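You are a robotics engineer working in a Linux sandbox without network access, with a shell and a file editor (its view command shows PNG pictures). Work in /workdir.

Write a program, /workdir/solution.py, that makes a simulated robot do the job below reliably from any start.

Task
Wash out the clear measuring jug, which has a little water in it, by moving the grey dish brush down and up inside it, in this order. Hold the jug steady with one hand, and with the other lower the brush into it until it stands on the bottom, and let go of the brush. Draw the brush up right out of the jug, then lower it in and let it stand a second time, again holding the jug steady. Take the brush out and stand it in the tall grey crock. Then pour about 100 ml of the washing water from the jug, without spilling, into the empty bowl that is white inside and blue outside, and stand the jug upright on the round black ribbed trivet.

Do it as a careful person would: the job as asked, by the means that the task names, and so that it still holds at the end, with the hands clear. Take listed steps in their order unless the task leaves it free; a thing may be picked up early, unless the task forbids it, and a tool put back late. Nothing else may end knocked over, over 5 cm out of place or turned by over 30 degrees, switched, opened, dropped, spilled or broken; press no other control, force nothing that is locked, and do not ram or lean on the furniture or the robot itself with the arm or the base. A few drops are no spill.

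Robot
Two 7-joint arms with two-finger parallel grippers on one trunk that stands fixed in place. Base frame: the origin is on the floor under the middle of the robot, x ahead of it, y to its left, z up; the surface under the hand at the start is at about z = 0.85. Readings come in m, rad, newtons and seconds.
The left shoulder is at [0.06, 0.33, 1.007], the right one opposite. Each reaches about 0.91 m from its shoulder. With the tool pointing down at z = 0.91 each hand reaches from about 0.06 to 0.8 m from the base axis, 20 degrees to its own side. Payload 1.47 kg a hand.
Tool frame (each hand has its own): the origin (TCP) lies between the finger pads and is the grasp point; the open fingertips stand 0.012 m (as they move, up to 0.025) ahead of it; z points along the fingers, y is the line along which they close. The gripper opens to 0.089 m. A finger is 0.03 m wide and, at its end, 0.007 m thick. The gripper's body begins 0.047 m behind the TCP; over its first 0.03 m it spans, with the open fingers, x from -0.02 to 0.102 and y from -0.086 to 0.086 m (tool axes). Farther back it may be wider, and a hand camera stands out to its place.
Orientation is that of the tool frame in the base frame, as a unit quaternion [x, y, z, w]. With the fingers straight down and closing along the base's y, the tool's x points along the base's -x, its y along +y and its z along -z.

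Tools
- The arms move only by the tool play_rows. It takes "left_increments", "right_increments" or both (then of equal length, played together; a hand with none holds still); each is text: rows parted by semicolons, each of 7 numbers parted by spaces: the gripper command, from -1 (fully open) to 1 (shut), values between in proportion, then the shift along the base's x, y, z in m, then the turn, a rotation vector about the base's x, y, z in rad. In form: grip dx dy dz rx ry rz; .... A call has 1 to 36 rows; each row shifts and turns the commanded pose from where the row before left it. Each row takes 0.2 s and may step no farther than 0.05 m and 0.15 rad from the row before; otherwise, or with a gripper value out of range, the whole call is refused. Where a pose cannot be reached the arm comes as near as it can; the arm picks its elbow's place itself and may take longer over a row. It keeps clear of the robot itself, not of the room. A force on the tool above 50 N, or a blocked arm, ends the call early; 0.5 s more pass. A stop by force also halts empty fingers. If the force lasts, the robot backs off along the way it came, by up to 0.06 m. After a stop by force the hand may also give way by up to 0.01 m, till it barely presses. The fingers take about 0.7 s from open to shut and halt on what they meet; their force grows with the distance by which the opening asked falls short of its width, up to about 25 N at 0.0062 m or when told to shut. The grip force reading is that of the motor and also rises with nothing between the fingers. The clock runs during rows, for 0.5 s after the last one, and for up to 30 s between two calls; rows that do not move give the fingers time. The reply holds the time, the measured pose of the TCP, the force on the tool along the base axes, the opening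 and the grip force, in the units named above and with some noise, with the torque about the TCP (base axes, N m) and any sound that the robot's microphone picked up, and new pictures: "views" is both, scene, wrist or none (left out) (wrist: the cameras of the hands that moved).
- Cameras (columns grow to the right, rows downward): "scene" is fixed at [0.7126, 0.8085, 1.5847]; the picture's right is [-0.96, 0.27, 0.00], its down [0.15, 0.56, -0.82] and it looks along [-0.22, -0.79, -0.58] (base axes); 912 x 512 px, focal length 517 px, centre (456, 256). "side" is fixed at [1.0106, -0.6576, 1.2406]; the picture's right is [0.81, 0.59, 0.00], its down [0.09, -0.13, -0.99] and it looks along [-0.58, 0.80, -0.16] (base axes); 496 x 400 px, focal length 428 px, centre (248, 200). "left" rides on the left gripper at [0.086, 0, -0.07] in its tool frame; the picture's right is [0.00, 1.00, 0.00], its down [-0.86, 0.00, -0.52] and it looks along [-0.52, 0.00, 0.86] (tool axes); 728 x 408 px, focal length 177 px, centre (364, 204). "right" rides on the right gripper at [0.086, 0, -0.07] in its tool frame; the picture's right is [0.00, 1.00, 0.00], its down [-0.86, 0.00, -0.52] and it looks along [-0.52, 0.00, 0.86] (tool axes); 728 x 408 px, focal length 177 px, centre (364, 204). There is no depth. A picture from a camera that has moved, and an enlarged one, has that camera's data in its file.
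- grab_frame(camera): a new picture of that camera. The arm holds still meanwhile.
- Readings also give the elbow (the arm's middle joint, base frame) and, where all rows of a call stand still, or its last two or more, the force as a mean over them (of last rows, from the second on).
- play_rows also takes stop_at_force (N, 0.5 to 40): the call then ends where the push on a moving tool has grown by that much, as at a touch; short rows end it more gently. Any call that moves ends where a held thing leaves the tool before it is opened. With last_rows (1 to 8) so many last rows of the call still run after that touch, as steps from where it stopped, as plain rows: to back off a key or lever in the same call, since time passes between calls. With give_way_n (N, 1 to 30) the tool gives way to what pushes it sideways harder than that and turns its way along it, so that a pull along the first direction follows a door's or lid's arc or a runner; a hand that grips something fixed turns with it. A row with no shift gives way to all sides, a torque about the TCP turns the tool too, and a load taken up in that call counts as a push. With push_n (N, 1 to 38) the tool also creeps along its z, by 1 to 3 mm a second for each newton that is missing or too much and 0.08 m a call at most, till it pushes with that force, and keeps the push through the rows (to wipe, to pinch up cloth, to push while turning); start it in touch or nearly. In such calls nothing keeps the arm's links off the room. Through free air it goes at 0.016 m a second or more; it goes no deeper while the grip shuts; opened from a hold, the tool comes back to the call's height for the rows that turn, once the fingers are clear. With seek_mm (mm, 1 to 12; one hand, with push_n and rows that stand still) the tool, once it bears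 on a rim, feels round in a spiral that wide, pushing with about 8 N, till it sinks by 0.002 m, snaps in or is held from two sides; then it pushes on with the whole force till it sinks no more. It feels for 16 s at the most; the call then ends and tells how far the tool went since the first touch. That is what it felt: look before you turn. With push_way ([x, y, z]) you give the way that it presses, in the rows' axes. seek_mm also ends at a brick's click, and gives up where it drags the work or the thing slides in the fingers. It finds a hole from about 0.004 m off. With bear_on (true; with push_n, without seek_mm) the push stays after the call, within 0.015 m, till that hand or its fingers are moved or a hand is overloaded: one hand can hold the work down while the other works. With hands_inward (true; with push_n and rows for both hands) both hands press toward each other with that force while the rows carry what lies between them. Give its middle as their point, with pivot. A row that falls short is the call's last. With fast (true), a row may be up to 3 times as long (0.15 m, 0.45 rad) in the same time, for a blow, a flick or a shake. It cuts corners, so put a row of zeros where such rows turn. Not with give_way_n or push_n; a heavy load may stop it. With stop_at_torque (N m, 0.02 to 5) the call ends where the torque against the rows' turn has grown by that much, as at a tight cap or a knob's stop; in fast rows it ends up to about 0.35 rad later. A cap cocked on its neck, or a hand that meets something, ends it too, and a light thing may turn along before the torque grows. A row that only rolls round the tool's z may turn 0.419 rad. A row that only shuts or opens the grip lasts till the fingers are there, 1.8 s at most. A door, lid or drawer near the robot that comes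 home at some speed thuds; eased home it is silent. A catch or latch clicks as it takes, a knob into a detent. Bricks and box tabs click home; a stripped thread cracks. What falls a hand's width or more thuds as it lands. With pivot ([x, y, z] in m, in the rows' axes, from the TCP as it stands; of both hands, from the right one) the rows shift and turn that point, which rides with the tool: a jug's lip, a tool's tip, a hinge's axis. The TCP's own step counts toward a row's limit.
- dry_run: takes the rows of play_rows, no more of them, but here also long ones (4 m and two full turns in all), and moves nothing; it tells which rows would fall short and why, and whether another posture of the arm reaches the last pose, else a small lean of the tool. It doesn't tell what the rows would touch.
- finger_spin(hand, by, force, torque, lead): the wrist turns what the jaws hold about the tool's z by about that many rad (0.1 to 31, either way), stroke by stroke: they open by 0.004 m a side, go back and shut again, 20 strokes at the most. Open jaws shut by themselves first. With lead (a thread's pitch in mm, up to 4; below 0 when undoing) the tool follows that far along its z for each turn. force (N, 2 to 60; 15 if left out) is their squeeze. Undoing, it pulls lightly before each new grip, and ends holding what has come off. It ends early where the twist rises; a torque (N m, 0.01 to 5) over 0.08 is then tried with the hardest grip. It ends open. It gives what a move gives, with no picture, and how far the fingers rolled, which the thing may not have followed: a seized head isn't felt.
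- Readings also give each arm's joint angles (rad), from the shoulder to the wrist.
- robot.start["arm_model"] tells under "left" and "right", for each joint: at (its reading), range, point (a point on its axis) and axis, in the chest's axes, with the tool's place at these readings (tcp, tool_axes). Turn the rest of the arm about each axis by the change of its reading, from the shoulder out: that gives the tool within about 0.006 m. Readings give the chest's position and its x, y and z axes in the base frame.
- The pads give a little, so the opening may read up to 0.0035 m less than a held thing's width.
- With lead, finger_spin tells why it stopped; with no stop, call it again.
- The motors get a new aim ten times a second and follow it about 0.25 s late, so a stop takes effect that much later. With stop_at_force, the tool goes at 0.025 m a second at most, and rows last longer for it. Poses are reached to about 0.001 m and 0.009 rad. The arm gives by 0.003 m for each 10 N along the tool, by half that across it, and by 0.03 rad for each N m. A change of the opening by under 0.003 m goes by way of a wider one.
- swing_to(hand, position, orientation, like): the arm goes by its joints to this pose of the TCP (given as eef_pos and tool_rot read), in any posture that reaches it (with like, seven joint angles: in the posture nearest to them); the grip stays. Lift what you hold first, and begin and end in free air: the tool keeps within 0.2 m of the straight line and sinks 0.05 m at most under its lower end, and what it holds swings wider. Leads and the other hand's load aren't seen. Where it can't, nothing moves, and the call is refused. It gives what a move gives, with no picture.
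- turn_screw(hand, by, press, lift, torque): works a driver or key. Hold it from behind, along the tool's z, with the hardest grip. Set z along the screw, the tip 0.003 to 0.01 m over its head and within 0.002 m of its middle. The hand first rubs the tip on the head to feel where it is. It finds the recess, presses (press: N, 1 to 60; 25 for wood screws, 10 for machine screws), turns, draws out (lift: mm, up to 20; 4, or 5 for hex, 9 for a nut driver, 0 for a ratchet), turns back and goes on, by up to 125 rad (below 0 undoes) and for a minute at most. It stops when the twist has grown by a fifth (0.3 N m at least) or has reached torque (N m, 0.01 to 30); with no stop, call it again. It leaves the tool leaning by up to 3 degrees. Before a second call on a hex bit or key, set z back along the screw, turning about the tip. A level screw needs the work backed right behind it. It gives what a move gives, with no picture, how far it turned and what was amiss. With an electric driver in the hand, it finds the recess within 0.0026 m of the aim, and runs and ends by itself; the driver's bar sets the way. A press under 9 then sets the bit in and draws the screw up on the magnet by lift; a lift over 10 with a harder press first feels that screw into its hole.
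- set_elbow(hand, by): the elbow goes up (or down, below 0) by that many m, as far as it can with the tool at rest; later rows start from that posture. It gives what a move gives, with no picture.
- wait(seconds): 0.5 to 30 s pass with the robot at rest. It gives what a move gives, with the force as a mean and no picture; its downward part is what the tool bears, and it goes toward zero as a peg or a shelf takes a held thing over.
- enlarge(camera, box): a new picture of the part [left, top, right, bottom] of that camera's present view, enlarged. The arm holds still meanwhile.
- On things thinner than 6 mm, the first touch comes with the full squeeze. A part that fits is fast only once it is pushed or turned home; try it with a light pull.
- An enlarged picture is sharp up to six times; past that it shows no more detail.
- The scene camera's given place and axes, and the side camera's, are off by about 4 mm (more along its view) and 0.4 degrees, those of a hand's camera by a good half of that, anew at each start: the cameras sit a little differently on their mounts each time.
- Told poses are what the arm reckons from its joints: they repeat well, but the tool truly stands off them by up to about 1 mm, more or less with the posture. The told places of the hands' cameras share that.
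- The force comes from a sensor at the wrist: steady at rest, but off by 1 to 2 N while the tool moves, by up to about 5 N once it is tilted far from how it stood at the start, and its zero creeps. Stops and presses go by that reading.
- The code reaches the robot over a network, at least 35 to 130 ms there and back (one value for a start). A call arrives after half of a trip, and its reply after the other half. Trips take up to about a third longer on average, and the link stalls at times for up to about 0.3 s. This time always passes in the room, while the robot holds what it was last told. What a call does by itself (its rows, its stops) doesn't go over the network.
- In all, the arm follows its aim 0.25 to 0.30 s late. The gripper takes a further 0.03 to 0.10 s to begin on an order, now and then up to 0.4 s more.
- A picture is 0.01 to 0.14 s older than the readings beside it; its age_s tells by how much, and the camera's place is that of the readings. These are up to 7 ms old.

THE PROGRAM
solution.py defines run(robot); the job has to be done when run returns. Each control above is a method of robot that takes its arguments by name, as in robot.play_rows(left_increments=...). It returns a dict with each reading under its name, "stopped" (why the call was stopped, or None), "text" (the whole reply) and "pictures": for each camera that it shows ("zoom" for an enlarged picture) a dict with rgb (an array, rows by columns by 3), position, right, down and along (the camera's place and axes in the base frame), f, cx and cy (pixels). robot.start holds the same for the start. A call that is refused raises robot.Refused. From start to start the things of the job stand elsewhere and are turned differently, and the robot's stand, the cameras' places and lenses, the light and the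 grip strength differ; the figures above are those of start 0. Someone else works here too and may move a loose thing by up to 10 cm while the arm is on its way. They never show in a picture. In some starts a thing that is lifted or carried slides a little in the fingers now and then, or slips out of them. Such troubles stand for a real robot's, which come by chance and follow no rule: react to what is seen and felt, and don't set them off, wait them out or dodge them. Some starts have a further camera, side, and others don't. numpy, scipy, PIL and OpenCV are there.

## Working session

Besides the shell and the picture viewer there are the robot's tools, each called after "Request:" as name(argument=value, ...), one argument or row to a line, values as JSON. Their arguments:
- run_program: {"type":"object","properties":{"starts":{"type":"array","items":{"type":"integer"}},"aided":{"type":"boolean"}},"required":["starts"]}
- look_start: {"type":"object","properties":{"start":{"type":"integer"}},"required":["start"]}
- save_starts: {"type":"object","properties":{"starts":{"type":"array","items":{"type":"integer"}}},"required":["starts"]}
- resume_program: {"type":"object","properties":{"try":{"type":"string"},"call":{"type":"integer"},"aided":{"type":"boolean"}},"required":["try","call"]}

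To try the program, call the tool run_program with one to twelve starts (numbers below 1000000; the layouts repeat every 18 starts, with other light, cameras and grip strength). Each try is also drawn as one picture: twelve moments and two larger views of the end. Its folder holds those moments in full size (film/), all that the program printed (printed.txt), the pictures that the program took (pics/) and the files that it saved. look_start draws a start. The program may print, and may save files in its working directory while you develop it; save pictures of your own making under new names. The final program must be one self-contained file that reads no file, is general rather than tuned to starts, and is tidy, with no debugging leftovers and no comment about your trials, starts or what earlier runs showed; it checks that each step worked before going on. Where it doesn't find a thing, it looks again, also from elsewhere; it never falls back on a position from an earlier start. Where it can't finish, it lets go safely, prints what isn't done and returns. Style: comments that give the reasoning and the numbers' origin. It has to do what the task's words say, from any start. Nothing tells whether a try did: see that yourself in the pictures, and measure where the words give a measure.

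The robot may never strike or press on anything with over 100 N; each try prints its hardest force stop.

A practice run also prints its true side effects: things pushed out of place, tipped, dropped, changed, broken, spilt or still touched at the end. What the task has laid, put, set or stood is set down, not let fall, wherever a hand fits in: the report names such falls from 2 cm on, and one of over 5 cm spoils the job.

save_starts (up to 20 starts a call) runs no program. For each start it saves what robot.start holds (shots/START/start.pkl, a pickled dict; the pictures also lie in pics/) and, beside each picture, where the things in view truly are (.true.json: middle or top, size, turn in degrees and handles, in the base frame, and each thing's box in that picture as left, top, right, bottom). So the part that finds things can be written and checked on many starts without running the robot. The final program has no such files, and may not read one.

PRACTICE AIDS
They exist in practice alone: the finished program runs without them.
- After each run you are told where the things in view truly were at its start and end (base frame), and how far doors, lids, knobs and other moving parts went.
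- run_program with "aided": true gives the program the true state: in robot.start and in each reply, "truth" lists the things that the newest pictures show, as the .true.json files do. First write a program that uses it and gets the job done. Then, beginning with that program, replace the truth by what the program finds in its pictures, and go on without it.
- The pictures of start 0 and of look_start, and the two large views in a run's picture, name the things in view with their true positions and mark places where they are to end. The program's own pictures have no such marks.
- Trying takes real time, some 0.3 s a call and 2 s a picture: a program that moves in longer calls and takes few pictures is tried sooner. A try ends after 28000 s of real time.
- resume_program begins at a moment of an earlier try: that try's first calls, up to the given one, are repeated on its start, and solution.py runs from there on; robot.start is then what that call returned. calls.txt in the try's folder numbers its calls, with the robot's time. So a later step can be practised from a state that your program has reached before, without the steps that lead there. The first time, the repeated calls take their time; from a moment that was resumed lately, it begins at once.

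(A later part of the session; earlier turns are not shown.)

```bash
cd /workdir; cat src/4_eyes.py
```

```text
# ---------------------------------------------------------------------------------------------
# Seeing
# ---------------------------------------------------------------------------------------------

CELL = 0.0025   # of the maps that are searched: about one pixel of the plain pictures
WORKSPACE = np.array([[0.12, -0.6], [1.05, 0.72]])   # as far as the arms reach over the counter
IN_SIGHT = 0.4  # the least part of an outline by which a thing is judged
WATER_HEIGHT, WATER_RADIUS = 0.021, 0.0485
# The side camera is not always there, and looks too flat over the counter to place things.
CAMERAS = ("scene", "left", "right")
# The errors given for their mounts: shifts along, then turns about, right, down and along.
MOUNT_ERRORS = np.outer([1, 0.6, 0.6], [0.004, 0.004, 0.012, 0.4 * DEG, 0.4 * DEG, 0.4 * DEG])


def edge_field(image, valid, by_hue):
    """The direction of the edge at each pixel as (cos 2a, sin 2a), so that light on dark and dark
    on light count alike. Its length nears 1 where the edge stands out from the grain, however
    faint it is, and random texture averages to 0. The brush is as bright as the counter and only
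    a little bluer, so with by_hue a change of hue counts sixfold."""
    image = np.log(image.astype(np.float32) + 20)
    if by_hue:
        image += 5 * (image - image.mean(2, keepdims=True))
    image = cv2.GaussianBlur(image, (0, 0), 0.8)
    dx, dy = cv2.Scharr(image, -1, 1, 0), cv2.Scharr(image, -1, 0, 1)
    xx, yy, xy = (dx * dx).sum(2), (dy * dy).sum(2), (dx * dy).sum(2)
    energy = xx + yy + 1e-9
    # Only narrow ridges of the slope count, which leaves out soft shadows.
    sharp = cv2.morphologyEx(np.sqrt(energy), cv2.MORPH_TOPHAT, np.ones((5, 5))) ** 2
    grain = np.median(energy[valid]) + 0.01 if valid.any() else 1
    strength = np.float32(valid * sharp / (sharp + grain))
    return np.dstack([yy - xx, -2 * xy]) * (strength / energy)[..., None]


def doubled(direction):
    x, y = np.moveaxis(unit(direction), -1, 0)
    return np.stack([x * x - y * y, 2 * x * y], -1)


def sample(image, pixels):
    return cv2.remap(image, pixels.astype(np.float32), None, cv2.INTER_LINEAR)


def levers(points, normals, frame):
    """How far points move along their normals for small shifts and turns of a frame."""
    return np.c_[normals @ frame[:3, :3], np.cross(points - place(frame), normals) @ frame[:3, :3]]


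class View:
    """A picture with its camera, whose pose has the picture's right, down and along as axes."""

    def __init__(self, camera, picture, eyes):
        self.camera, self.rgb, self.f = camera, picture["rgb"], picture["f"]
        self.slot = np.arange(6) + 6 * CAMERAS.index(camera)
        self.centre = np.array([picture["cx"], picture["cy"]]) - 0.5
        self.open = np.ones(self.rgb.shape[:2], np.float32)
        self.fields = {}
        self.aim(eyes)

    def aim(self, eyes):
        self.pose = eyes.carrier(self.camera) @ eyes.mounts[self.camera]
        self.eye, self.axes = place(self.pose), self.pose[:3, :3]
        self.covariance = eyes.covariance[np.ix_(self.slot, self.slot)]

    def depth(self, points):
        return (points - self.eye) @ self.axes[:, 2]

    def pixels(self, points):
        local = (points - self.eye) @ self.axes
        return self.centre + self.f * local[..., :2] / np.maximum(local[..., 2:], 1e-3)

    def pixel_size(self, point):
        return max(self.depth(point), 0.05) / self.f

    def error(self, point):
        """How far beside a point this camera may see it. The arms add 1 mm to their mounts'."""
        effect = levers(point, np.cross(np.eye(3), unit(point - self.eye)), self.pose)
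        return np.sqrt(np.trace(effect @ self.covariance @ effect.T) / 2 + 0.001 ** 2)

    def block(self, cloud):
        """Mark what lies behind the hull of these points as hidden."""
        cloud = cloud[self.depth(cloud) > 0.005]
        if len(cloud) > 2:
            cv2.fillConvexPoly(self.open, cv2.convexHull(self.pixels(cloud).astype(np.int32)), 0)

    def shown(self, points):
        return sample(self.open, self.pixels(points)[None])[0] > 0.99

    def outline(self, shape, pose):
        return shape(carry(inverse(pose), self.eye[None])[0])

    def sight(self, shape, pose):
        """The part of an outline that is in sight."""
        return self.shown(carry(pose, self.outline(shape, pose)[:, :3])).mean()

    def field(self, blur, by_hue):
        if (blur, by_hue) not in self.fields:
            self.fields[blur, by_hue] = (
                cv2.GaussianBlur(self.field(0, by_hue), (0, 0), blur) * blur ** 0.5 if blur
                else edge_field(self.rgb, self.open > 0, by_hue))
        return self.fields[blur, by_hue]

    def match(self, shape, poses, blur):
        """For each of several like poses, how well each point of the outline lies on edges that
        are blurred by that many m: 1 at best, 0 by chance."""
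        points, tangents = np.hsplit(self.outline(shape, poses[0]), 2)
        pixels = self.pixels(carry(poses, points))
        directions = doubled(self.pixels(carry(poses, points + 0.001 * tangents)) - pixels)
        octave = np.log2(blur / self.pixel_size(carry(poses[0], points).mean(0)))
        field = self.field(2 ** int(np.clip(round(octave), 0, 4)),
                           shape in (brush_outline, tail_outline))
        return (sample(field, pixels) * directions).sum(-1)

    def colours(self, points):
        """The logarithms of red, green and blue at those of the points that are in sight."""
        return np.log(sample(self.rgb, self.pixels(points)[None])[0] + 5.0)[self.shown(points)]


# A shape is a function that gives a thing's outline (points with their tangents, in the thing's
# frame) as it is seen from a camera at the place "eye" in that frame.

def loop(points):
    return np.c_[points, unit(np.roll(points, -1, 0) - np.roll(points, 1, 0))]


def ring(radius, z, count=60):
    return loop(circle(radius, z, count))


def flanks(spine, width, thickness, eye):
    """Both edges of a bar that runs in the x-z plane, with elliptic sections of these half axes."""
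    tangent = unit(np.gradient(spine, axis=0))
    a = Y * np.reshape(width, (-1, 1))
    b = np.cross(tangent, Y) * np.reshape(thickness, (-1, 1))
    across = np.cross(tangent, spine - eye)
    share = unit(np.c_[(a * across).sum(1), (b * across).sum(1)])
    edges = [spine + side * (a * share[:, :1] + b * share[:, 1:]) for side in (-1, 1)]
    return np.vstack([np.c_[edge, unit(np.gradient(edge, axis=0))] for edge in edges])


def sides(foot, rim, height, eye):
    radius = np.linspace(foot, rim, 16)
    return flanks(np.linspace(0.005, height - 0.005, 16)[:, None] * Z, radius, radius, eye)


def jug_rim():
    """The spout is drawn out of the round rim over about 25 degrees to each side."""
    angle = np.linspace(-np.pi, np.pi, 72, endpoint=False)
    spout = (-JUG_LIP[0] - JUG_RIM) * np.exp(-((np.pi - abs(angle)) / (16 * DEG)) ** 2)
    return loop(heading(angle) * (JUG_RIM - 0.0007 + spout)[:, None] + Z * (JUG_HEIGHT - 0.0005))


def jug_handle(eye):
    bend = np.linspace(0, np.pi / 2, 7)
    x = np.r_[np.linspace(0.062, 0.078, 5), 0.081 + 0.0145 * np.sin(bend),
              np.linspace(0.0955, 0.094, 16)]
    z = np.r_[np.full(5, 0.1325), 0.118 + 0.0145 * np.cos(bend), np.linspace(0.113, 0.033, 16)]
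    return flanks(np.c_[x, 0 * x, z], 0.011, 0.0045, eye)


def jug_body(eye):
    return np.vstack([ring(WATER_RADIUS, WATER_HEIGHT), ring(JUG_RIM - 0.0007, JUG_HEIGHT),
                      sides(JUG_FOOT, JUG_RIM, JUG_HEIGHT, eye)])


def jug_marks(eye):
    return np.vstack([jug_rim(), jug_handle(eye)])


def jug_outline(eye, level=WATER_HEIGHT):
    return np.vstack([ring(WATER_RADIUS, level), jug_marks(eye),
                      sides(JUG_FOOT, JUG_RIM, JUG_HEIGHT, eye)])


def drained_jug_outline(eye):
    return jug_outline(eye, 0.006)


def crock_outline(eye):
    foot = ring(CROCK_RIM - 0.003, 0.002, 40)
    return np.vstack([ring(CROCK_RIM, CROCK_HEIGHT - 0.002),
                      ring(CROCK_RIM - 0.006, CROCK_HEIGHT - 0.001, 30),
                      sides(CROCK_RIM - 0.002, CROCK_RIM, CROCK_HEIGHT, eye),
                      foot[foot[:, :2] @ eye[:2] > CROCK_RIM ** 2]])


def brush_head(eye):
    """The edge of the 0.006 m thick disc that stands out, and the bristles that face the eye."""
    towards, out = unit(carry(inverse(BRUSH_HEAD), eye[None])[0]), circle(1, 0, 28)
    facing = out @ towards
    edge = out * HEAD_RADIUS - Z * 0.003 * np.tanh(8 * facing * towards[2])[:, None]
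    edge = loop(carry(BRUSH_HEAD, edge))
    roots = carry(BRUSH_HEAD, 0.9 * HEAD_RADIUS * out)
    tips = carry(BRUSH_HEAD, BRISTLE_RADIUS * out - Z * BRISTLE_LENGTH)
    bristles = np.c_[0.3 * roots + 0.7 * tips, unit(tips - roots)]
    return np.vstack([edge[edge[:, 0] > 0.079], bristles[facing > 0]])


def brush_outline(eye):
    x = np.linspace(BRUSH_HOLE[0], 0.072, 30)
    _, width, thickness = brush_section(x)
    # The tail is half an ellipsoid round the hole.
    half_axes = np.array([0.0115, width[0], thickness[0]])
    towards = unit((eye - BRUSH_HOLE) / half_axes)
    facing = tool_pose(np.zeros(3), towards, unit(np.cross(towards, [1, 0.01, 0.2])))
    tail = loop(carry(facing, circle(1, 0, 24)) * half_axes + BRUSH_HOLE)
    hole = loop(circle(0.0039, np.sign(towards[2]) * thickness[0], 12) + BRUSH_HOLE)
    return np.vstack([flanks(brush_spine(x), width, thickness, eye),
                      tail[tail[:, 0] < x[0] + 0.002], hole, brush_head(eye)])


def tail_outline(eye):
    """What stands out of the crock."""
    outline = brush_outline(eye)
    return outline[outline[:, 0] < -0.04]


def bowl_outline(eye):
    return ring(BOWL_RIM - 0.001, BOWL_HEIGHT - 0.001)


def trivet_outline(eye):
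    return np.vstack([ring(TRIVET_RIM, TRIVET_HEIGHT - 0.003),
                      ring(TRIVET_RIM - 0.009, TRIVET_HEIGHT, 30)])


def disc(radius, z):
    return np.vstack([circle(radius * part, z, 24) for part in (0.25, 0.5, 0.75, 1)])


# How each thing looks. patterns: the nearly level parts of its outline, by which it is searched
# for. least: the match that it has to reach, about half of that of a clear picture. inside: where
# its tint is taken. tints: the bounds of its brightness, redness and blueness (see tint_fits).
Looks = namedtuple("Looks", "shape patterns least inside tints")
LOOKS = {
    "jug": Looks(jug_outline, [ring(WATER_RADIUS, WATER_HEIGHT, 120), ring(JUG_RIM, JUG_HEIGHT, 120)],
                 0.2, disc(0.04, WATER_HEIGHT), [(-0.6, 0.05), (-0.12, -0.01), (-0.06, 0.07)]),
    "crock": Looks(crock_outline, [ring(CROCK_RIM - 0.001, CROCK_HEIGHT, 120)],
                   0.33, disc(0.055, CROCK_HEIGHT), [(-1.1, 0.5), (-0.03, 0.08), (-0.1, 0.05)]),
    "bowl": Looks(bowl_outline, [ring(BOWL_RIM - 0.001, BOWL_HEIGHT, 120)],
                  0.45, disc(0.06, BOWL_HEIGHT), [(-0.7, 0.4), (-0.06, 0.12), (-0.17, 0.02)]),
    "trivet": Looks(trivet_outline, [ring(TRIVET_RIM, TRIVET_HEIGHT - 0.003, 120)],
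                    0.38, disc(0.08, TRIVET_HEIGHT), [(-1.6, -0.5), (-0.07, 0.07), (-0.06, 0.1)]),
    "brush": Looks(brush_outline, [brush_outline(Z)], 0.3, brush_spine(np.linspace(-0.1, 0.1, 40)),
                   [(-0.8, 0.3), (-0.06, 0.05), (0, 0.14)])}


def tint_fits(name, views, pose):
    """Whether at least half of the pictures show the thing's tint there. The tint is its
    brightness, redness and blueness as logarithms of the ratio to the counter beside it, so that
    the light and the camera's colour cast cancel. The brush needs counter on both of its sides."""
    inside, (low, high) = LOOKS[name].inside, np.transpose(LOOKS[name].tints)
    besides = [inside + Y * 0.024, inside - Y * 0.024] if name == "brush" else [disc(0.22, 0)[24:]]
    votes = []
    for view in views:
        own, *others = (view.colours(carry(pose, points)) for points in (inside, *besides))
        if min(map(len, (own, *others))) < 8:
            continue
        votes.append(True)
        for other in others:
            # The counter is the greyer half of what lies beside the thing.
            colourful = np.ptp(other, axis=1)
            red, green, blue = own.mean(0) - np.median(other[colourful <= np.median(colourful)], 0)
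            tint = green, red - green, blue - green
            votes[-1] &= ((low < tint) & (tint < high)).all()
    return 2 * sum(votes) >= len(votes) > 0


def candidates(name, patterns, views, box, count):
    """The likeliest poses of a thing on the counter within a box. Each picture is laid flat on
    the plane of each pattern, where the pattern has the same shape wherever the thing stands."""
    reach, middle = int(0.135 / CELL), np.r_[box.mean(0), TABLE]
    xs, ys = (np.arange(low - reach * CELL, high + reach * CELL, CELL) for low, high in box.T)
    grid = np.dstack([*np.meshgrid(xs, ys), np.zeros((len(ys), len(xs)))])
    yaws = np.arange(0, 360, 4) * DEG if name == "brush" else [0.0]
    votes = np.zeros((len(yaws), len(ys) - 2 * reach, len(xs) - 2 * reach), np.float32)
    for view, pattern in itertools.product(views, patterns):
        pixels = view.pixels(grid + Z * (TABLE + pattern[:, 2].mean()))
        shrink = CELL / view.pixel_size(middle)
        flat = sample(cv2.GaussianBlur(view.rgb, (0, 0), min(0.3 * shrink, 2)), pixels)
        valid = cv2.erode(sample(view.open, pixels), np.ones((5, 5))) > 0.99
        if not valid.any():
            continue
        field = edge_field(flat, valid, name == "brush")
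        if name == "brush":
            # It is grey on grey. Without this, any long edge of wood or metal would outvote it.
            colour = np.log(cv2.blur(flat, (3, 3)) + np.float32(5))
            colour -= np.median(colour[valid], 0)
            strange = (np.ptp(colour, axis=2) > 0.25) | (abs(colour[..., 1]) > 1)
            field[cv2.dilate(np.uint8(strange & valid), np.ones((7, 7))) > 0] = 0
        field = cv2.GaussianBlur(field, (0, 0), 0.7)
        # Each camera's votes are spread by its error, so that those of several cameras meet.
        spread = np.ones([3 + 2 * int(view.error(middle) / CELL)] * 2)
        for k, yaw in enumerate(yaws):
            spin = turn(Z * yaw)[:2, :3].T
            column, row = np.round(pattern[:, :3] @ spin / CELL).astype(int).T
            wide, high = abs(column).max(), abs(row).max()
            kernel = np.zeros((2 * high + 1, 2 * wide + 1, 2), np.float32)
            np.add.at(kernel, (row + high, column + wide), doubled(pattern[:, 3:] @ spin))
            part = field[reach - high:high - reach, reach - wide:wide - reach]
            vote = cv2.matchTemplate(part, kernel / len(pattern), cv2.TM_CCORR)
            votes[k] += cv2.dilate(vote, spread) + 0.1 * vote
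    best, grid, poses = votes.max(0), grid[reach:-reach, reach:-reach], []
    for _ in range(count):
        row, column = np.unravel_index(best.argmax(), best.shape)
        poses.append(standing(grid[row, column], yaws[votes[:, row, column].argmax()]))
        best[norm(grid - grid[row, column]) < 0.04] = -np.inf
    return poses


class Guess:
    """A thing's pose with the doubt about it: three shifts along, and three turns about, the
    axes of pivot, which is a pose in the thing's frame."""

    def __init__(self, pose, doubt, pivot=np.eye(4)):
        self.pose, self.doubt, self.pivot = pose, np.array(doubt, float), pivot

    def poses(self, draws):
        change = draws * self.doubt
        return (self.pose @ self.pivot @ shift(change[..., :3]) @ turn(change[..., 3:])
                @ inverse(self.pivot))

    def fit(self, views, shape, finest=0.0004):
        """The pose in which the outline matches the pictures best. Random poses are drawn ever
        closer round the best ones, on edges that are blurred ever less."""
        random, free = np.random.default_rng(0), np.count_nonzero(self.doubt)
        mean, scatter = np.zeros(6), np.diag(np.sign(self.doubt))
        for blur in np.geomspace(0.6 * max(self.doubt[:3]), finest, 8 + free):
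            draws = random.multivariate_normal(mean, scatter, 50 * free)
            draws[0] = mean
            poses = self.poses(draws)
            scores = sum(view.match(shape, poses, blur).mean(1) for view in views)
            # What the pictures leave open stays where it was expected.
            order = np.argsort(0.003 * norm(draws) ** 2 - scores)
            best = draws[order[:len(order) // 8]]
            mean, scatter = best.mean(0), 0.8 * np.cov(best.T) + 0.25 * scatter
        return poses[order[0]]

    def sighting(self, view, shape):
        """The same for one picture alone, allowing for the error of its camera."""
        doubt = np.hypot(self.doubt, np.repeat([view.error(place(self.pose)), 0], 3))
        pose = Guess(self.pose, doubt, self.pivot).fit([view], shape)
        return Sighting(view, pose, view.match(shape, pose[None], 0.0004)[0],
                        max(view.sight(shape, pose), IN_SIGHT))


Sighting = namedtuple("Sighting", "view pose matches sight")


def clarity(sightings):
    """The match of what is in sight. A scrap of an outline matches anywhere, so the added 0.1
    asks more of it."""
    return (sum(seen.matches.mean() for seen in sightings)
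            / (sum(seen.sight for seen in sightings) + 0.1))


class Eyes:
    """Takes the pictures and finds the things in them. Each thing that is found on the counter
    also tells how the cameras truly sit, since its size and the counter's height are known."""

    def __init__(self, robot, hands, things):
        self.robot, self.things = robot, things
        self.hands = {hand.name: hand for hand in hands}
        self.plain = {camera: robot.start["pictures"][camera] for camera in CAMERAS}
        self.mounts, self.covariance = {}, np.diag(MOUNT_ERRORS.ravel() ** 2)
        for camera, picture in self.plain.items():
            pose = tool_pose(*(np.array(picture[k]) for k in ("position", "along", "down")))
            self.mounts[camera] = inverse(self.carrier(camera)) @ pose

    def carrier(self, camera):
        return self.hands[camera].pose if camera in self.hands else np.eye(4)

    def view(self, camera, picture, target):
        """The picture, with all marked as hidden that the arms and the crock put before target."""
        view = View(camera, picture, self)
        clouds = [cloud for hand in self.hands.values() for cloud in hand.hulls()]
        if "crock" in self.things and norm(place(self.things["crock"])[:2] - target[:2]) > 0.07:
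            clouds.append(carry(self.things["crock"], np.vstack(
                [circle(CROCK_RIM + 0.003, z, 16) for z in (0, CROCK_HEIGHT)])))
        for cloud in clouds:
            if 0.04 < norm(cloud.mean(0) - view.eye) < norm(target - view.eye) + 0.1:
                view.block(cloud)
        return view

    def close_up(self, camera, target, radius):
        blank = View(camera, self.plain[camera], self)
        size = np.array(blank.open.shape[::-1])
        zoom = np.clip(size[1] * blank.pixel_size(target) / (2 * radius), 1, 6)
        if zoom < 1.2:
            picture = self.robot.grab_frame(camera=camera)["pictures"][camera]
        else:
            corner = np.clip(blank.pixels(target) - size / zoom / 2, 0, size - size / zoom)
            box = np.r_[corner, corner + size / zoom].astype(int).tolist()
            picture = self.robot.enlarge(camera=camera, box=box)["pictures"]["zoom"]
        return self.view(camera, picture, target)

    def close_ups(self, shape, pose, radius=0.19):
        """New pictures, of about 1 mm a pixel, from the cameras that have the place in sight."""
        target = carry(pose, shape(Z)[:, :3]).mean(0)
        blanks = [self.view(camera, picture, target) for camera, picture in self.plain.items()]
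        return [self.close_up(blank.camera, target, radius) for blank in blanks
                if blank.sight(shape, pose) > IN_SIGHT]

    @staticmethod
    def sightings(views, shape, guess):
        return [guess.sighting(view, shape) for view in views
                if view.sight(shape, guess.pose) > IN_SIGHT]

    def fuse(self, sightings, shape, guess):
        """The pose and the changes of the mounts that best explain the sightings, by least
        squares, and the covariance that the mounts are left with. Each piece of edge spans a
        plane with its camera, and its point of the outline has to lie in that plane."""
        sightings = sorted(sightings, key=lambda seen: -clarity([seen]))
        sightings = [seen for seen in sightings if clarity([seen]) > 0.6 * clarity(sightings[:1])]
        # The unknowns: 18 for the mounts, 1 mm of play along each axis for each picture, the pose.
        prior = block_diag(np.linalg.inv(self.covariance), np.eye(9) / 0.001 ** 2, np.eye(6))
        unknowns = np.zeros(len(prior))
        for _ in range(3):
            pose, rows, misses = guess.poses(unknowns[-6:]), [], []
            for k, (view, own, matches, _) in enumerate(sightings):
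                points, tangents = np.hsplit(view.outline(shape, own), 2)
                found, expected = carry(own, points), carry(pose, points)
                normals = unit(np.cross(found - view.eye, tangents @ own[:3, :3].T))
                row = np.zeros((len(points), len(prior)))
                row[:, view.slot] = -levers(expected, normals, view.pose)
                row[:, 18 + 3 * k:21 + 3 * k] = normals
                row[:, -6:] = levers(expected, normals, pose @ guess.pivot) * guess.doubt
                # A clear outline counts as ten measurements, each true to 1 mm or half a pixel.
                weights = (np.sqrt(10 * matches.clip(0) / len(points))
                           / np.hypot(0.001, view.pixel_size(place(own)) / 2))
                rows.append(row * weights[:, None])
                misses.append((((found - expected) * normals).sum(1)
                               + row[:, -6:] @ unknowns[-6:]) * weights)
            rows, misses = np.vstack(rows), np.concatenate(misses)
            covariance = np.linalg.inv(prior + rows.T @ rows)
            unknowns = covariance @ rows.T @ misses
        strain = norm(rows @ unknowns - misses) ** 2 + unknowns[:-6] @ prior[:-6] @ unknowns
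        self.last = (clarity(sightings), strain, sightings)
        # Over four sigmas in all: one of the pictures was misread, most likely the least clear.
        if strain > 16 and len(sightings) > 1:
            return self.fuse(sightings[:-1], shape, guess)
        return guess.poses(unknowns[-6:]), unknowns[:18].reshape(3, 6), covariance[:18, :18]

    def search(self, name, views, box, count):
        """The pose of a thing that stands or lies on the counter within a box, or None."""
        looks, best = LOOKS[name], []
        directed = name in ("jug", "brush")
        for pose in candidates(name, looks.patterns, views, box, count):
            if any(norm(place(pose) - place(other)) < 0.08 for known, other in self.things.items()
                   if known not in (name, "brush")):
                continue
            if not tint_fits(name, views, pose):
                continue
            if name == "jug":
                turns = self.handle_turns(views, pose)
            else:
                turns = [0, np.pi] if directed else [0]
            for angle in turns:
                doubt = [0.012 if name == "brush" else 0.005, 0.005, 0, 0, 0, 0.06 * directed]
                guess = Guess(pose @ turn(Z * angle), doubt)
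                best = max(best, self.sightings(views, looks.shape, guess), key=clarity)
        if clarity(best) < looks.least:
            return None
        rough = upright(max(best, key=lambda seen: clarity([seen])).pose)
        pose, changes, self.covariance = self.fuse(
            best, looks.shape, Guess(rough, [0.1, 0.1, 0, 0, 0, directed]))
        for camera, change in zip(CAMERAS, changes):
            self.mounts[camera] = self.mounts[camera] @ shift(change[:3]) @ turn(change[3:])
        for view in views:
            view.aim(self)
        return pose

    @staticmethod
    def handle_turns(views, pose):
        """The two likeliest directions of the handle of a jug whose body stands at this pose."""
        angles = np.arange(0, 360, 3) * DEG
        votes = np.zeros(len(angles))
        for view in views:
            body = Guess(pose, [0.005, 0.005, 0, 0, 0, 0]).sighting(view, jug_body).pose
            votes += [view.match(jug_marks, body @ turn([Z * angle]), 0.001).mean()
                      for angle in angles]
        first = angles[votes.argmax()]
        votes[abs(wrap(angles - first)) < 10 * DEG] = -np.inf
        return first, angles[votes.argmax()]

    def locate(self, name):
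        """Find a thing on the counter: round its last place first, then everywhere."""
        pose = None
        if name in self.things:
            last = upright(self.things[name])
            # Someone may have moved it by 0.1 m.
            box = place(last)[:2] + np.array([[-0.125], [0.125]])
            pose = self.search(name, self.close_ups(LOOKS[name].shape, last), box, 2)
        if pose is None:
            self.survey([name])
        else:
            self.things[name] = pose

    def survey(self, names):
        middle = np.r_[WORKSPACE.mean(0), TABLE]
        views = [self.close_up(camera, middle, np.inf) for camera in self.plain]
        for name in names:
            pose = self.search(name, views, WORKSPACE, 6)
            if pose is None:
                raise Trouble(f"the {name} is not to be seen")
            self.things[name] = pose

    def refine(self, views, shape, guesses, least):
        """The pose near one of the guesses that the pictures bear out best, or None. A thing that
        may have turned any way is fitted to all pictures at once before it is fitted to each."""
        found = []
        for guess in guesses if views else []:
            near = Guess(guess.fit(views, shape, 0.0015), 0.25 * guess.doubt, guess.pivot)
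            found.append((self.sightings(views, shape, near), shape, guess))
        found = [item for item in found if clarity(item[0]) > least]
        return self.fuse(*max(found, key=lambda item: clarity(item[0])))[0] if found else None

    def load(self, side, shape):
        """The pose of what a hand carries, or None if it is not seen. Between the pads a thing
        can slide, and turn about the line along which they close; the round brush can roll."""
        hand = self.hands[side]
        doubt = [0.006, 0.001, 0.004, 0.15 if hand.load == "brush" else 0.03, 0.06, 0.025]
        guesses = [Guess(hand.pose @ turn(Y * sag * DEG) @ hand.hold, doubt, inverse(hand.hold))
                   for sag in (0, -9, 9, -18, 18)]
        views = self.close_ups(shape, guesses[0].pose)
        return self.refine(views, shape, guesses, LOOKS[hand.load].least)

    def standing_brush(self, hollow):
        """The pose of the brush in the jug or the crock, or None if it is not in there."""
        shape = brush_outline if hollow == "jug" else tail_outline
        views = self.close_ups(shape, self.things[hollow] @ shift(Z * 0.03) @ HANGING)
        # It may have rolled along the rim, or fallen in: try every way in which it can lean.
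        poses = [self.things[hollow] @ turn(Z * side) @ leaning_brush(hollow, roll)
                 for roll in np.arange(0, 360, 45) * DEG for side in np.arange(0, 360, 8) * DEG]
        poses.sort(key=lambda pose: -sum(view.match(shape, pose[None], 0.004).mean() for view in views))
        guesses = [Guess(pose, [0.005, 0.007, 0.007, 0.25, 0.05, 0.05], shift(GRIP_POINT / 2))
                   for pose in (self.things["brush"], *poses[:4])]
        return self.refine(views, shape, guesses, LOOKS["brush"].least)

    def water_in_bowl(self):
        """How many ml the bowl holds, or None if no camera shows it. The water's edge is the
        height on the bowl's wall at which the white turns darker and less red."""
        heights = np.arange(0.013, 0.036, 0.0002)
        wall = np.array([circle(np.interp(z, *BOWL_WALL), z, 90) for z in heights])
        steps = []
        for view in self.close_ups(bowl_outline, self.things["bowl"], 0.11):
            seen = Guess(self.things["bowl"], [0.003, 0.003, 0, 0, 0, 0]).sighting(view, bowl_outline)
            if clarity([seen]) < LOOKS["bowl"].least:
                continue
            pose = seen.pose
            # The near side of the bowl hides part of its wall.
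            rays = carry(inverse(pose), view.eye[None]) - wall
            at_rim = wall + rays * (BOWL_HEIGHT - wall[..., 2:]) / rays[..., 2:]
            pixels = view.pixels(carry(pose, wall))
            shown = (norm(at_rim[..., :2]) < BOWL_RIM - 0.008) & (sample(view.open, pixels) > 0.99)
            colour = np.log(cv2.GaussianBlur(view.rgb, (0, 0), 1) + np.float32(5))
            wetness = np.where(shown, sample(colour, pixels) @ [-1.2, 0.5, 0.5], np.nan)
            steps.append(np.clip(wetness[:-8] - wetness[8:], -0.06, 0.06))
        if not steps:
            return None
        steps = np.hstack(steps)
        strength = np.nansum(steps, 1) / (np.isfinite(steps).sum(1) + 10)
        self.last = strength.max()
        if strength.max() < 0.02:
            return None
        peak = (abs(np.arange(len(strength)) - strength.argmax()) < 8) * strength ** 4
        z = np.linspace(BOWL_WALL[0][0], np.average(heights[4:-4], weights=peak), 50)
        return 1e6 * np.pi * np.mean(np.interp(z, *BOWL_WALL) ** 2) * np.ptp(z)
```

```bash
cd /workdir; cat src/5_job.py
```

```text
# ---------------------------------------------------------------------------------------------
# The job
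# ---------------------------------------------------------------------------------------------

WANTED = 100   # ml
WATER = 120    # ml, from its level in the jug; it only sets the first tilt, the bowl is measured
# Openings that leave 0.012 to 0.018 m on each side of the part that is to be taken.
OPEN_FOR_BRUSH, OPEN_FOR_HANDLE, OPEN_FOR_RIM = 0.05, 0.058, 0.04
ON_BRUSH, ON_RIM = 0.024, 0.008
BACK_OFF = 0.07
TRIES = 5
# Where the hands look from after a step has failed: how far ahead, and how far to their side.
LOOKOUTS = ((0.25, 0.45), (0.3, 0.3), (0.42, 0.17), (0.52, 0.35))


def least_cost(plans):
    return plans[0].cost if plans else np.inf


class Job:
    """Each step starts from whatever state it finds, so that it can be taken up again."""

    def __init__(self, robot):
        self.things, self.origins = {}, {}
        readings = dict(robot.start)
        self.hands = left, right = [Hand(robot, name, readings, self.things)
                                    for name in ("left", "right")]
        left.other, right.other = right, left
        self.eyes = Eyes(robot, self.hands, self.things)
        self.jug_hand, self.brush_hand = self.hands
        self.steadied = False
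        self.poured = 0

    def survey(self):
        # The plainest things first: the place that one takes up is then ruled out for the next.
        self.eyes.survey([name for name in ("crock", "bowl", "trivet", "jug", "brush")
                          if name not in self.things])
        self.origins = dict(self.things)
        if self.things["trivet"][1, 3] < self.things["crock"][1, 3]:
            self.brush_hand, self.jug_hand = self.hands

    def has_moved(self, name, limit=0.012):
        before = self.things[name]
        self.eyes.locate(name)
        move, rotation = difference(before, self.things[name])
        return norm(move) > limit or norm(rotation) > 8 * DEG

    def approach(self, hand, name, begin):
        """Begin a way to a thing and look at it again from there, until it has stayed put.
        Returns the way, corrected by that last and closest look."""
        for _ in range(4):
            planned = self.things[name]
            way = begin()
            if not self.has_moved(name):
                way = self.things[name] @ inverse(planned) @ way
                hand.way_out = way[0]
                return way
        raise Trouble(f"the {name} does not stay in one place")

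    def back_off(self, hand):
        goal, hand.way_out = hand.way_out, None
        if goal is not None:
            hand.move((goal, STEADY))

    def park(self, hand, reach=0.3, width=0.3):
        """Take an empty hand up and out to its own side, looking down."""
        spots = itertools.product((reach, reach + 0.08), (width, width + 0.1), (0.38, 0.46))
        ways = [[tool_pose([x, hand.side * y, TABLE + z], -Z, Y)] for x, y, z in spots]
        hand.begin(ways, 0.1 * np.arange(len(ways)), [hand.gap], ["side"])

    def rearrange(self, hand, name, grasps, changes, gap):
        """Take a thing wherever the hand gets at it, and set it down so that it is handier. The
        grasps, and the changes of its pose with their costs, are given in the thing's frame."""
        def begin():
            ways, costs = [], []
            for grasp, (change, cost) in itertools.product(grasps, changes):
                old, new = self.things[name] @ grasp, self.things[name] @ change @ grasp
                ways.append([raised(old, BACK_OFF), old, raised(old, 0.045), raised(new, 0.045), new])
                costs.append(cost)
            return hand.begin(ways, costs, [gap] * 5, [name, "counter"], switch=1)

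        way = self.approach(hand, name, begin)
        hand.set_gap(gap)
        hand.move((way[0], STEADY), (way[1], GENTLE))
        hand.take(name)
        hand.move((way[2], GENTLE), (way[3], STEADY), (raised(way[4], 0.01), GENTLE))
        hand.touch_down(0.01)
        hand.way_out = raised(hand.pose, BACK_OFF)
        hand.let_go(gap)
        self.back_off(hand)

    # ----- The jug held steady

    def open_for_jug(self, grasp):
        on_rim = norm((place(grasp) - place(self.things["jug"]))[:2]) < JUG_RIM + 0.01
        return OPEN_FOR_RIM if on_rim else OPEN_FOR_HANDLE

    def way_to_jug(self, grasp):
        pose = self.things["jug"] @ grasp
        return [backed(pose, BACK_OFF), pose]

    def close_in_on_jug(self, begin):
        hand = self.jug_hand
        way = self.approach(hand, "jug", begin)
        hand.set_gap(self.open_for_jug(way[1]))
        hand.move((way[0], STEADY), (way[1], GENTLE))
        return way

    def steady_jug(self):
        """Hold the jug where it stands, in a way that leaves room for the brush: by the handle,
        or by the rim if the handle points away or to the side that the brush comes from."""
        hand, other = self.jug_hand, self.brush_hand
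        grasps, costs = zip(*(
            [(handle_grasp(pitch * DEG, side), 0.3 * (side < 0))
             for pitch in (20, 35, 50, 70) for side in (1, -1)]
            + [(rim_grasp(where * DEG, lean * DEG, side), 1)
               for where in (-135, -110, -85, -60, 60, 85, 110, 135)
               for lean in (-45, 45) for side in (1, -1)]))

        def dipping(plan):
            twin = copy(other)
            twin.other = hand.after(plan, self.open_for_jug(plan.way[-1]) - 0.035)
            return least_cost(twin.plans(*self.ways_into("jug", twin)))

        def begin():
            # The hand with the brush waits 0.25 m to its own side of the jug.
            lack = 0.25 - other.side * (other.pose[1, 3] - self.things["jug"][1, 3])
            if lack > 0.03:
                ways = [[shift([x, other.side * lack, z]) @ other.pose]
                        for z in (0, 0.07, 0.14) for x in (0, -0.05, 0.05)]
                other.begin(ways, 0.1 * np.arange(len(ways)), [other.gap], ["side"])
            ways = [self.way_to_jug(grasp) for grasp in grasps]
            return hand.begin(ways, costs, [OPEN_FOR_RIM] * 2, ["jug"], sequel=dipping)

        self.eyes.locate("jug")
        self.close_in_on_jug(begin)
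        hand.grip("jug")
        self.steadied = True

    def free_jug(self):
        self.steadied = False
        self.jug_hand.let_go(self.open_for_jug(self.jug_hand.pose))
        self.back_off(self.jug_hand)

    # ----- The brush

    def find_brush(self):
        """Tells which hollow the brush stands in; None if it lies on the counter."""
        head = carry(self.things["brush"], HEAD_MIDDLE[None])[0]
        for hollow in HOLLOWS:
            if norm((head - place(self.things[hollow]))[:2]) < JUG_RIM:
                pose = self.eyes.standing_brush(hollow)
                if pose is not None:
                    self.things["brush"] = pose
                    return hollow
        self.eyes.locate("brush")
        return None

    def take_brush(self):
        hand = self.brush_hand
        if hand.load:
            return
        hollow = self.find_brush()
        hand.set_gap(OPEN_FOR_BRUSH)
        way = self.reach_standing_brush(hollow) if hollow else self.reach_lying_brush()
        hand.move((way[1], STEADY), (way[2], GENTLE))
        hand.take("brush")
        hand.way_out = way[-1]
        hand.move((way[3], GENTLE), *((pose, STEADY) for pose in way[4:]))
        hand.way_out = None

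    def reach_lying_brush(self):
        hand = self.brush_hand
        # At 10 degrees the pads' edges lie along the rising handle, which gives the best hold.
        slants = np.array([10, 20, 0, 30])

        def options(brush):
            grasps = [brush_grasp(brush, slant * DEG, 0) for slant in slants]
            ways = [[raised(grasp, z) for z in (0.1, 0.03, 0, 0.02, 0.12)] for grasp in grasps]
            return (ways, abs(slants - 12) / 15, [OPEN_FOR_BRUSH] * 3 + [ON_BRUSH] * 2,
                    ["brush", "counter"], 2)

        def cost_after(change):
            twin = copy(hand)
            twin.things = {**self.things, "brush": self.things["brush"] @ change}
            return least_cost(twin.plans(*options(twin.things["brush"])))

        def begin():
            tail = carry(self.things["brush"], BRUSH_HOLE[None])[0]
            if hand.side * (tail[1] - hand.other.pose[1, 3]) < 0.3 and not self.steadied:
                self.park(hand.other, width=0.35 - hand.side * tail[1])
            return hand.begin(*options(self.things["brush"]))

        try:
            return self.approach(hand, "brush", begin)
        except NoWay:
            # Its tail is too close to something for the hand's camera: draw it out of there.
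            grasps = [tool_pose(X * x + Z * 0.029, -Z, Y * side)
                      for x in (-0.06, -0.02, 0.02) for side in (1, -1)]
            changes = [shift([x, y, 0]) for x, y in ((0.05, 0), (0.08, 0), (0.03, 0.06), (0.03, -0.06))]
            self.rearrange(hand, "brush", grasps, [(change, min(cost_after(change), 9) + 0.3 * k)
                                                   for k, change in enumerate(changes)], OPEN_FOR_BRUSH)
            return self.approach(hand, "brush", begin)

    def hanging(self, hollow, back, height, beside):
        """The brush upright with its lowest point at that height, and its back to that side. In
        the jug it gives way by up to 0.016 m to the knuckles of a hand that pinches the rim."""
        foot = place(self.things[hollow])[:2]
        away = foot - place(backed(beside.pose, 0.04))[:2]
        foot = foot + unit(away) * np.clip(0.095 - norm(away), 0, 0.016)
        return standing(foot, back, TABLE + height + 0.026) @ HANGING

    def reach_standing_brush(self, hollow):
        hand, (floor, _, top, _) = self.brush_hand, HOLLOWS[hollow]
        for _ in range(3):
            brush, before = self.things["brush"], hand.pose
            # Where its back faces once the brush has been set upright by the shortest turn.
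            frame = (brush @ inverse(HANGING))[:3, :3]
            back = np.arctan2(frame[1, 0] - frame[0, 1], frame[0, 0] + frame[1, 1])
            out = [raised(brush, 0.012), self.hanging(hollow, back, floor + 0.05, hand.other),
                   self.hanging(hollow, back, top + 0.06, hand.other)]
            ways, costs = [], []
            for slant, roll in itertools.product((10, 20, 30, 40), range(-180, 180, 30)):
                grasp = brush_grasp(brush, slant * DEG, roll * DEG)
                ways.append([backed(grasp, BACK_OFF), backed(grasp, 0.035), grasp,
                             *(pose @ inverse(brush) @ grasp for pose in out)])
                costs.append(abs(slant - 20) / 60 + abs(np.sin(2 * roll * DEG)) + abs(roll) / 180)
            way = hand.begin(ways, costs, [OPEN_FOR_BRUSH] * 3 + [ON_BRUSH] * 3,
                             ["brush", hollow, "counter"], switch=2)
            if norm(place(hand.pose) - place(before)) < 0.05:
                break
            if self.find_brush() != hollow:
                raise Trouble(f"the brush is not in the {hollow}")
        hand.way_out = way[0]
        return way

    def check_load(self, shape, hand):
        pose = self.eyes.load(hand.name, shape)
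        if pose is not None:
            self.things[hand.load], hand.hold = pose, inverse(hand.pose) @ pose

    def ways_into(self, hollow, hand):
        """The brush over the hollow, down inside, leaning against the rim, and the hand back off.
        With its bristles down (roll 180) the brush does not roll when it is let go."""
        floor, _, top, _ = HOLLOWS[hollow]
        ways, costs = [], []
        for roll, side in itertools.product((180, 150, 210, 90, 270), range(0, 360, 15)):
            rest = standing(place(self.things[hollow]), side * DEG) @ leaning_brush(hollow, roll * DEG)
            poses = [self.hanging(hollow, (side + roll) * DEG, z, hand.other)
                     for z in (top + 0.06, floor + 0.05)]
            way = [pose @ inverse(hand.hold) for pose in (*poses, raised(rest, 0.01), rest)]
            ways.append(way + [backed(way[-1], BACK_OFF)])
            costs.append(abs(roll - 180) / 40)
        return ways, costs, [ON_BRUSH] * 4 + [OPEN_FOR_BRUSH], [hollow, "counter"], 3

    def bring_brush_over(self, hollow):
        return self.brush_hand.begin(*self.ways_into(hollow, self.brush_hand))

    def stand_brush(self, hollow):
        hand = self.brush_hand
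        self.bring_brush_over(hollow)
        if hollow == "crock" and self.has_moved("crock"):
            self.bring_brush_over(hollow)
        self.check_load(brush_outline, hand)
        way = self.bring_brush_over(hollow)
        hand.way_out = way[0]
        hand.move((way[1], STEADY))
        if hollow == "crock" and self.has_moved("crock"):
            raise Trouble("the crock is not round the brush")
        hand.move((way[2], GENTLE))
        if not hand.touch_down(0.03):
            raise Trouble(f"the brush did not meet the bottom of the {hollow}")
        hand.way_out = backed(hand.pose, BACK_OFF)
        hand.let_go(OPEN_FOR_BRUSH)
        self.back_off(hand)
        hand.call("wait", seconds=1)
        if self.find_brush() != hollow:
            raise Trouble(f"the brush does not stand in the {hollow}")

    def wash(self):
        self.take_brush()
        if not self.steadied:
            self.steady_jug()
        self.stand_brush("jug")

    def put_brush_away(self):
        self.eyes.locate("crock")
        self.take_brush()
        self.stand_brush("crock")

    # ----- Pouring

    def ways_onto_trivet(self, grasp, short):
        """The trivet may be at the end of the arm's reach, which is less higher up: the jug comes
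        down from the shoulder's side, and may stand that much short of the middle."""
        middle = place(self.things["trivet"])
        inward = heading(bearing(self.jug_hand.arm.shoulder - middle))
        ends = [standing(middle + short * inward, yaw, TABLE + TRIVET_HEIGHT) @ grasp
                for yaw in np.arange(0, 360, 15) * DEG]
        return [[shift(0.035 * inward) @ raised(end, 0.09), raised(end, 0.02), end] for end in ends]

    def pouring_ways(self, grasp):
        """For each side of the bowl: over it, tilted, upright again, and on to the trivet with
        the wrist as near to the shoulder as it can be."""
        ends = np.array(self.ways_onto_trivet(grasp, 0.01))
        last = ends[norm(place(backed(ends[:, -1], 0.27)) - self.jug_hand.arm.shoulder).argmin()]
        return [[pouring(self.things["bowl"], side, tilt * DEG) @ grasp
                 for tilt in (0, 30, 60, 86, 60, 30, 0)] + list(last)
                for side in np.arange(0, 360, 20) * DEG]

    def take_jug(self):
        """Held by the handle, the jug's weight twists it between the pads with 0.27 N m, more
        than a weak grip may bear. Pinched by the wall beside the handle, it twists half as much
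        even when it is tilted, so that grasp comes first."""
        hand = self.jug_hand
        grasps = [(rim_grasp(sign * 45 * DEG, sign * lean * DEG, side), abs(lean - 45) / 90)
                  for sign in (1, -1) for lean in (45, 20, -25) for side in (1, -1)]

        def begin(limit):
            ways, costs = [], []
            for grasp, cost in grasps:
                first = self.way_to_jug(grasp)
                ways += [[*first, raised(first[1], 0.1), *way] for way in self.pouring_ways(grasp)]
                costs += [cost] * (len(ways) - len(costs))
            return hand.begin(ways, costs, [OPEN_FOR_RIM] * 2 + [ON_RIM] * 11,
                              ["jug", "bowl", "trivet", "counter"], switch=1,
                              sequel=lambda plan: 0 if plan.cost < limit else np.inf)

        self.eyes.locate("jug")
        try:
            # A plan that costs over 2 has next to no reserve of reach or of room.
            way = self.close_in_on_jug(lambda: begin(2))
        except NoWay:
            self.turn_jug()
            # The handle gives 0.09 m more reach.
            grasps.append((handle_grasp(25 * DEG), 3))
            way = self.close_in_on_jug(lambda: begin(np.inf))
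        hand.take("jug")
        hand.move((raised(way[1], 0.02), GENTLE), (way[2], STEADY))
        hand.way_out = None

    def turn_jug(self):
        """Turn the jug on the spot, its handle as far towards the shoulder as can be done."""
        hand = self.jug_hand
        best = bearing(carry(inverse(self.things["jug"]), hand.arm.shoulder[None])[0])
        grasps = [rim_grasp(where * DEG, lean * DEG, side) for where in (-130, -90, -50, 50, 90, 130)
                  for lean in (-25, 0, 25) for side in (1, -1)]
        changes = [(turn(Z * angle), 1.5 * max(abs(wrap(angle - best)), 45 * DEG))
                   for angle in np.array([-120, -90, -60, -30, 30, 60, 90, 120]) * DEG]
        self.rearrange(hand, "jug", grasps, changes, OPEN_FOR_RIM)

    def pour(self):
        hand = self.jug_hand
        if self.steadied:
            self.free_jug()
        if not hand.load:
            self.park(self.brush_hand)
            self.take_jug()
        shape = drained_jug_outline if self.poured else jug_outline
        for _ in range(3):
            ways = self.pouring_ways(inverse(hand.hold))
            hand.begin(ways, [0] * len(ways), [hand.gap] * 10, ["bowl", "trivet", "counter"])
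            if not self.has_moved("bowl"):
                break
        self.check_load(shape, hand)
        side = bearing(self.things["jug"][:3, 0])

        def tilted(angle):
            return pouring(self.things["bowl"], side, angle) @ inverse(hand.hold)

        # The water reaches the lip at 73 degrees.
        hand.way_out = tilted(0)
        hand.move((tilted(30 * DEG), STEADY), (tilted(60 * DEG), STEADY))
        if self.has_moved("bowl", 0.025):
            raise Trouble("the bowl is not under the jug")
        self.check_load(drained_jug_outline, hand)
        # Two thirds go in first; what the bowl then holds tells how much further to tilt.
        expected = max(self.poured, 2 * WANTED / 3)
        tilt = tilt_that_leaves(WATER - expected)
        for _ in range(5):
            hand.move((tilted(tilt), POURING))
            hand.call("wait", seconds=2.5)
            self.poured = self.eyes.water_in_bowl() or expected
            if self.poured > 0.93 * WANTED:
                break
            tilt += tilt_that_leaves(WATER - WANTED) - tilt_that_leaves(WATER - self.poured)
            expected = WANTED
        hand.move(*((tilted(angle * DEG), STEADY) for angle in (60, 30, 0)))
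        hand.way_out = None

    def put_jug_away(self):
        hand = self.jug_hand
        self.check_load(drained_jug_outline, hand)

        def begin():
            # The ribs reach 0.03 m further than the jug's foot.
            ways, costs = zip(*((way + [backed(way[-1], BACK_OFF)], 60 * short)
                                for short in (0, 0.01, 0.025)
                                for way in self.ways_onto_trivet(inverse(hand.hold), short)))
            return hand.begin(ways, costs, [hand.gap] * 4, ["trivet", "counter"], switch=2)

        way = self.approach(hand, "trivet", begin)
        hand.move((way[1], STEADY))
        if not hand.touch_down(0.032):
            raise Trouble("the jug did not meet the trivet")
        hand.way_out = backed(hand.pose, BACK_OFF)
        self.free_jug()
        self.park(hand)

    # ----- When a step has not worked

    def recover(self, attempt):
        """Get clear of the things, and take the empty hands to where they see them anew."""
        if attempt > 1:
            self.steadied = False
        for hand in (self.brush_hand, self.jug_hand):
            if hand is self.jug_hand and self.steadied:
                continue
            with suppress(Trouble):
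                if not hand.load:
                    hand.set_gap(min(hand.gap + 0.03, OPEN_FOR_HANDLE))
                self.back_off(hand)
            with suppress(Trouble):
                if not hand.load:
                    self.park(hand, *LOOKOUTS[attempt % len(LOOKOUTS)])

    def give_up(self):
        """Set down what the hands hold, if possible where it was first found, and withdraw."""
        self.recover(TRIES)
        for hand in (hand for hand in self.hands if hand.load):
            with suppress(Trouble):
                ends = [self.origins[hand.load] @ turn(Z * yaw) @ inverse(hand.hold)
                        for yaw in np.arange(0, 360, 30) * DEG]
                way = hand.begin([[raised(end, 0.12), raised(end, 0.015)] for end in ends],
                                 [0] * len(ends), [hand.gap] * 2, ["counter"])
                hand.move((way[1], STEADY))
            with suppress(Trouble):
                hand.touch_down(hand.pose[2, 3] - TABLE)
            with suppress(Trouble):
                hand.way_out = backed(hand.pose, BACK_OFF)
                hand.let_go(OPEN_FOR_RIM)
        self.recover(TRIES)


def run(robot):
    job = Job(robot)
    steps = [(job.survey, "find the things"),
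             (job.wash, "stand the brush in the jug"),
             (job.wash, "stand the brush in the jug a second time"),
             (job.put_brush_away, "stand the brush in the crock"),
             (job.pour, "pour 100 ml into the bowl"),
             (job.put_jug_away, "stand the jug on the trivet")]
    for k, (step, aim) in enumerate(steps):
        for attempt in range(TRIES):
            try:
                if attempt:
                    job.recover(attempt)
                step()
                break
            except Trouble as trouble:
                print(f"Trying to {aim}: {trouble}.")
        else:
            job.give_up()
            print("Not done: " + "; ".join(aim for _, aim in steps[k:]) + ".")
            return
    print(f"Done; the bowl holds about {job.poured:.0f} ml.")
```

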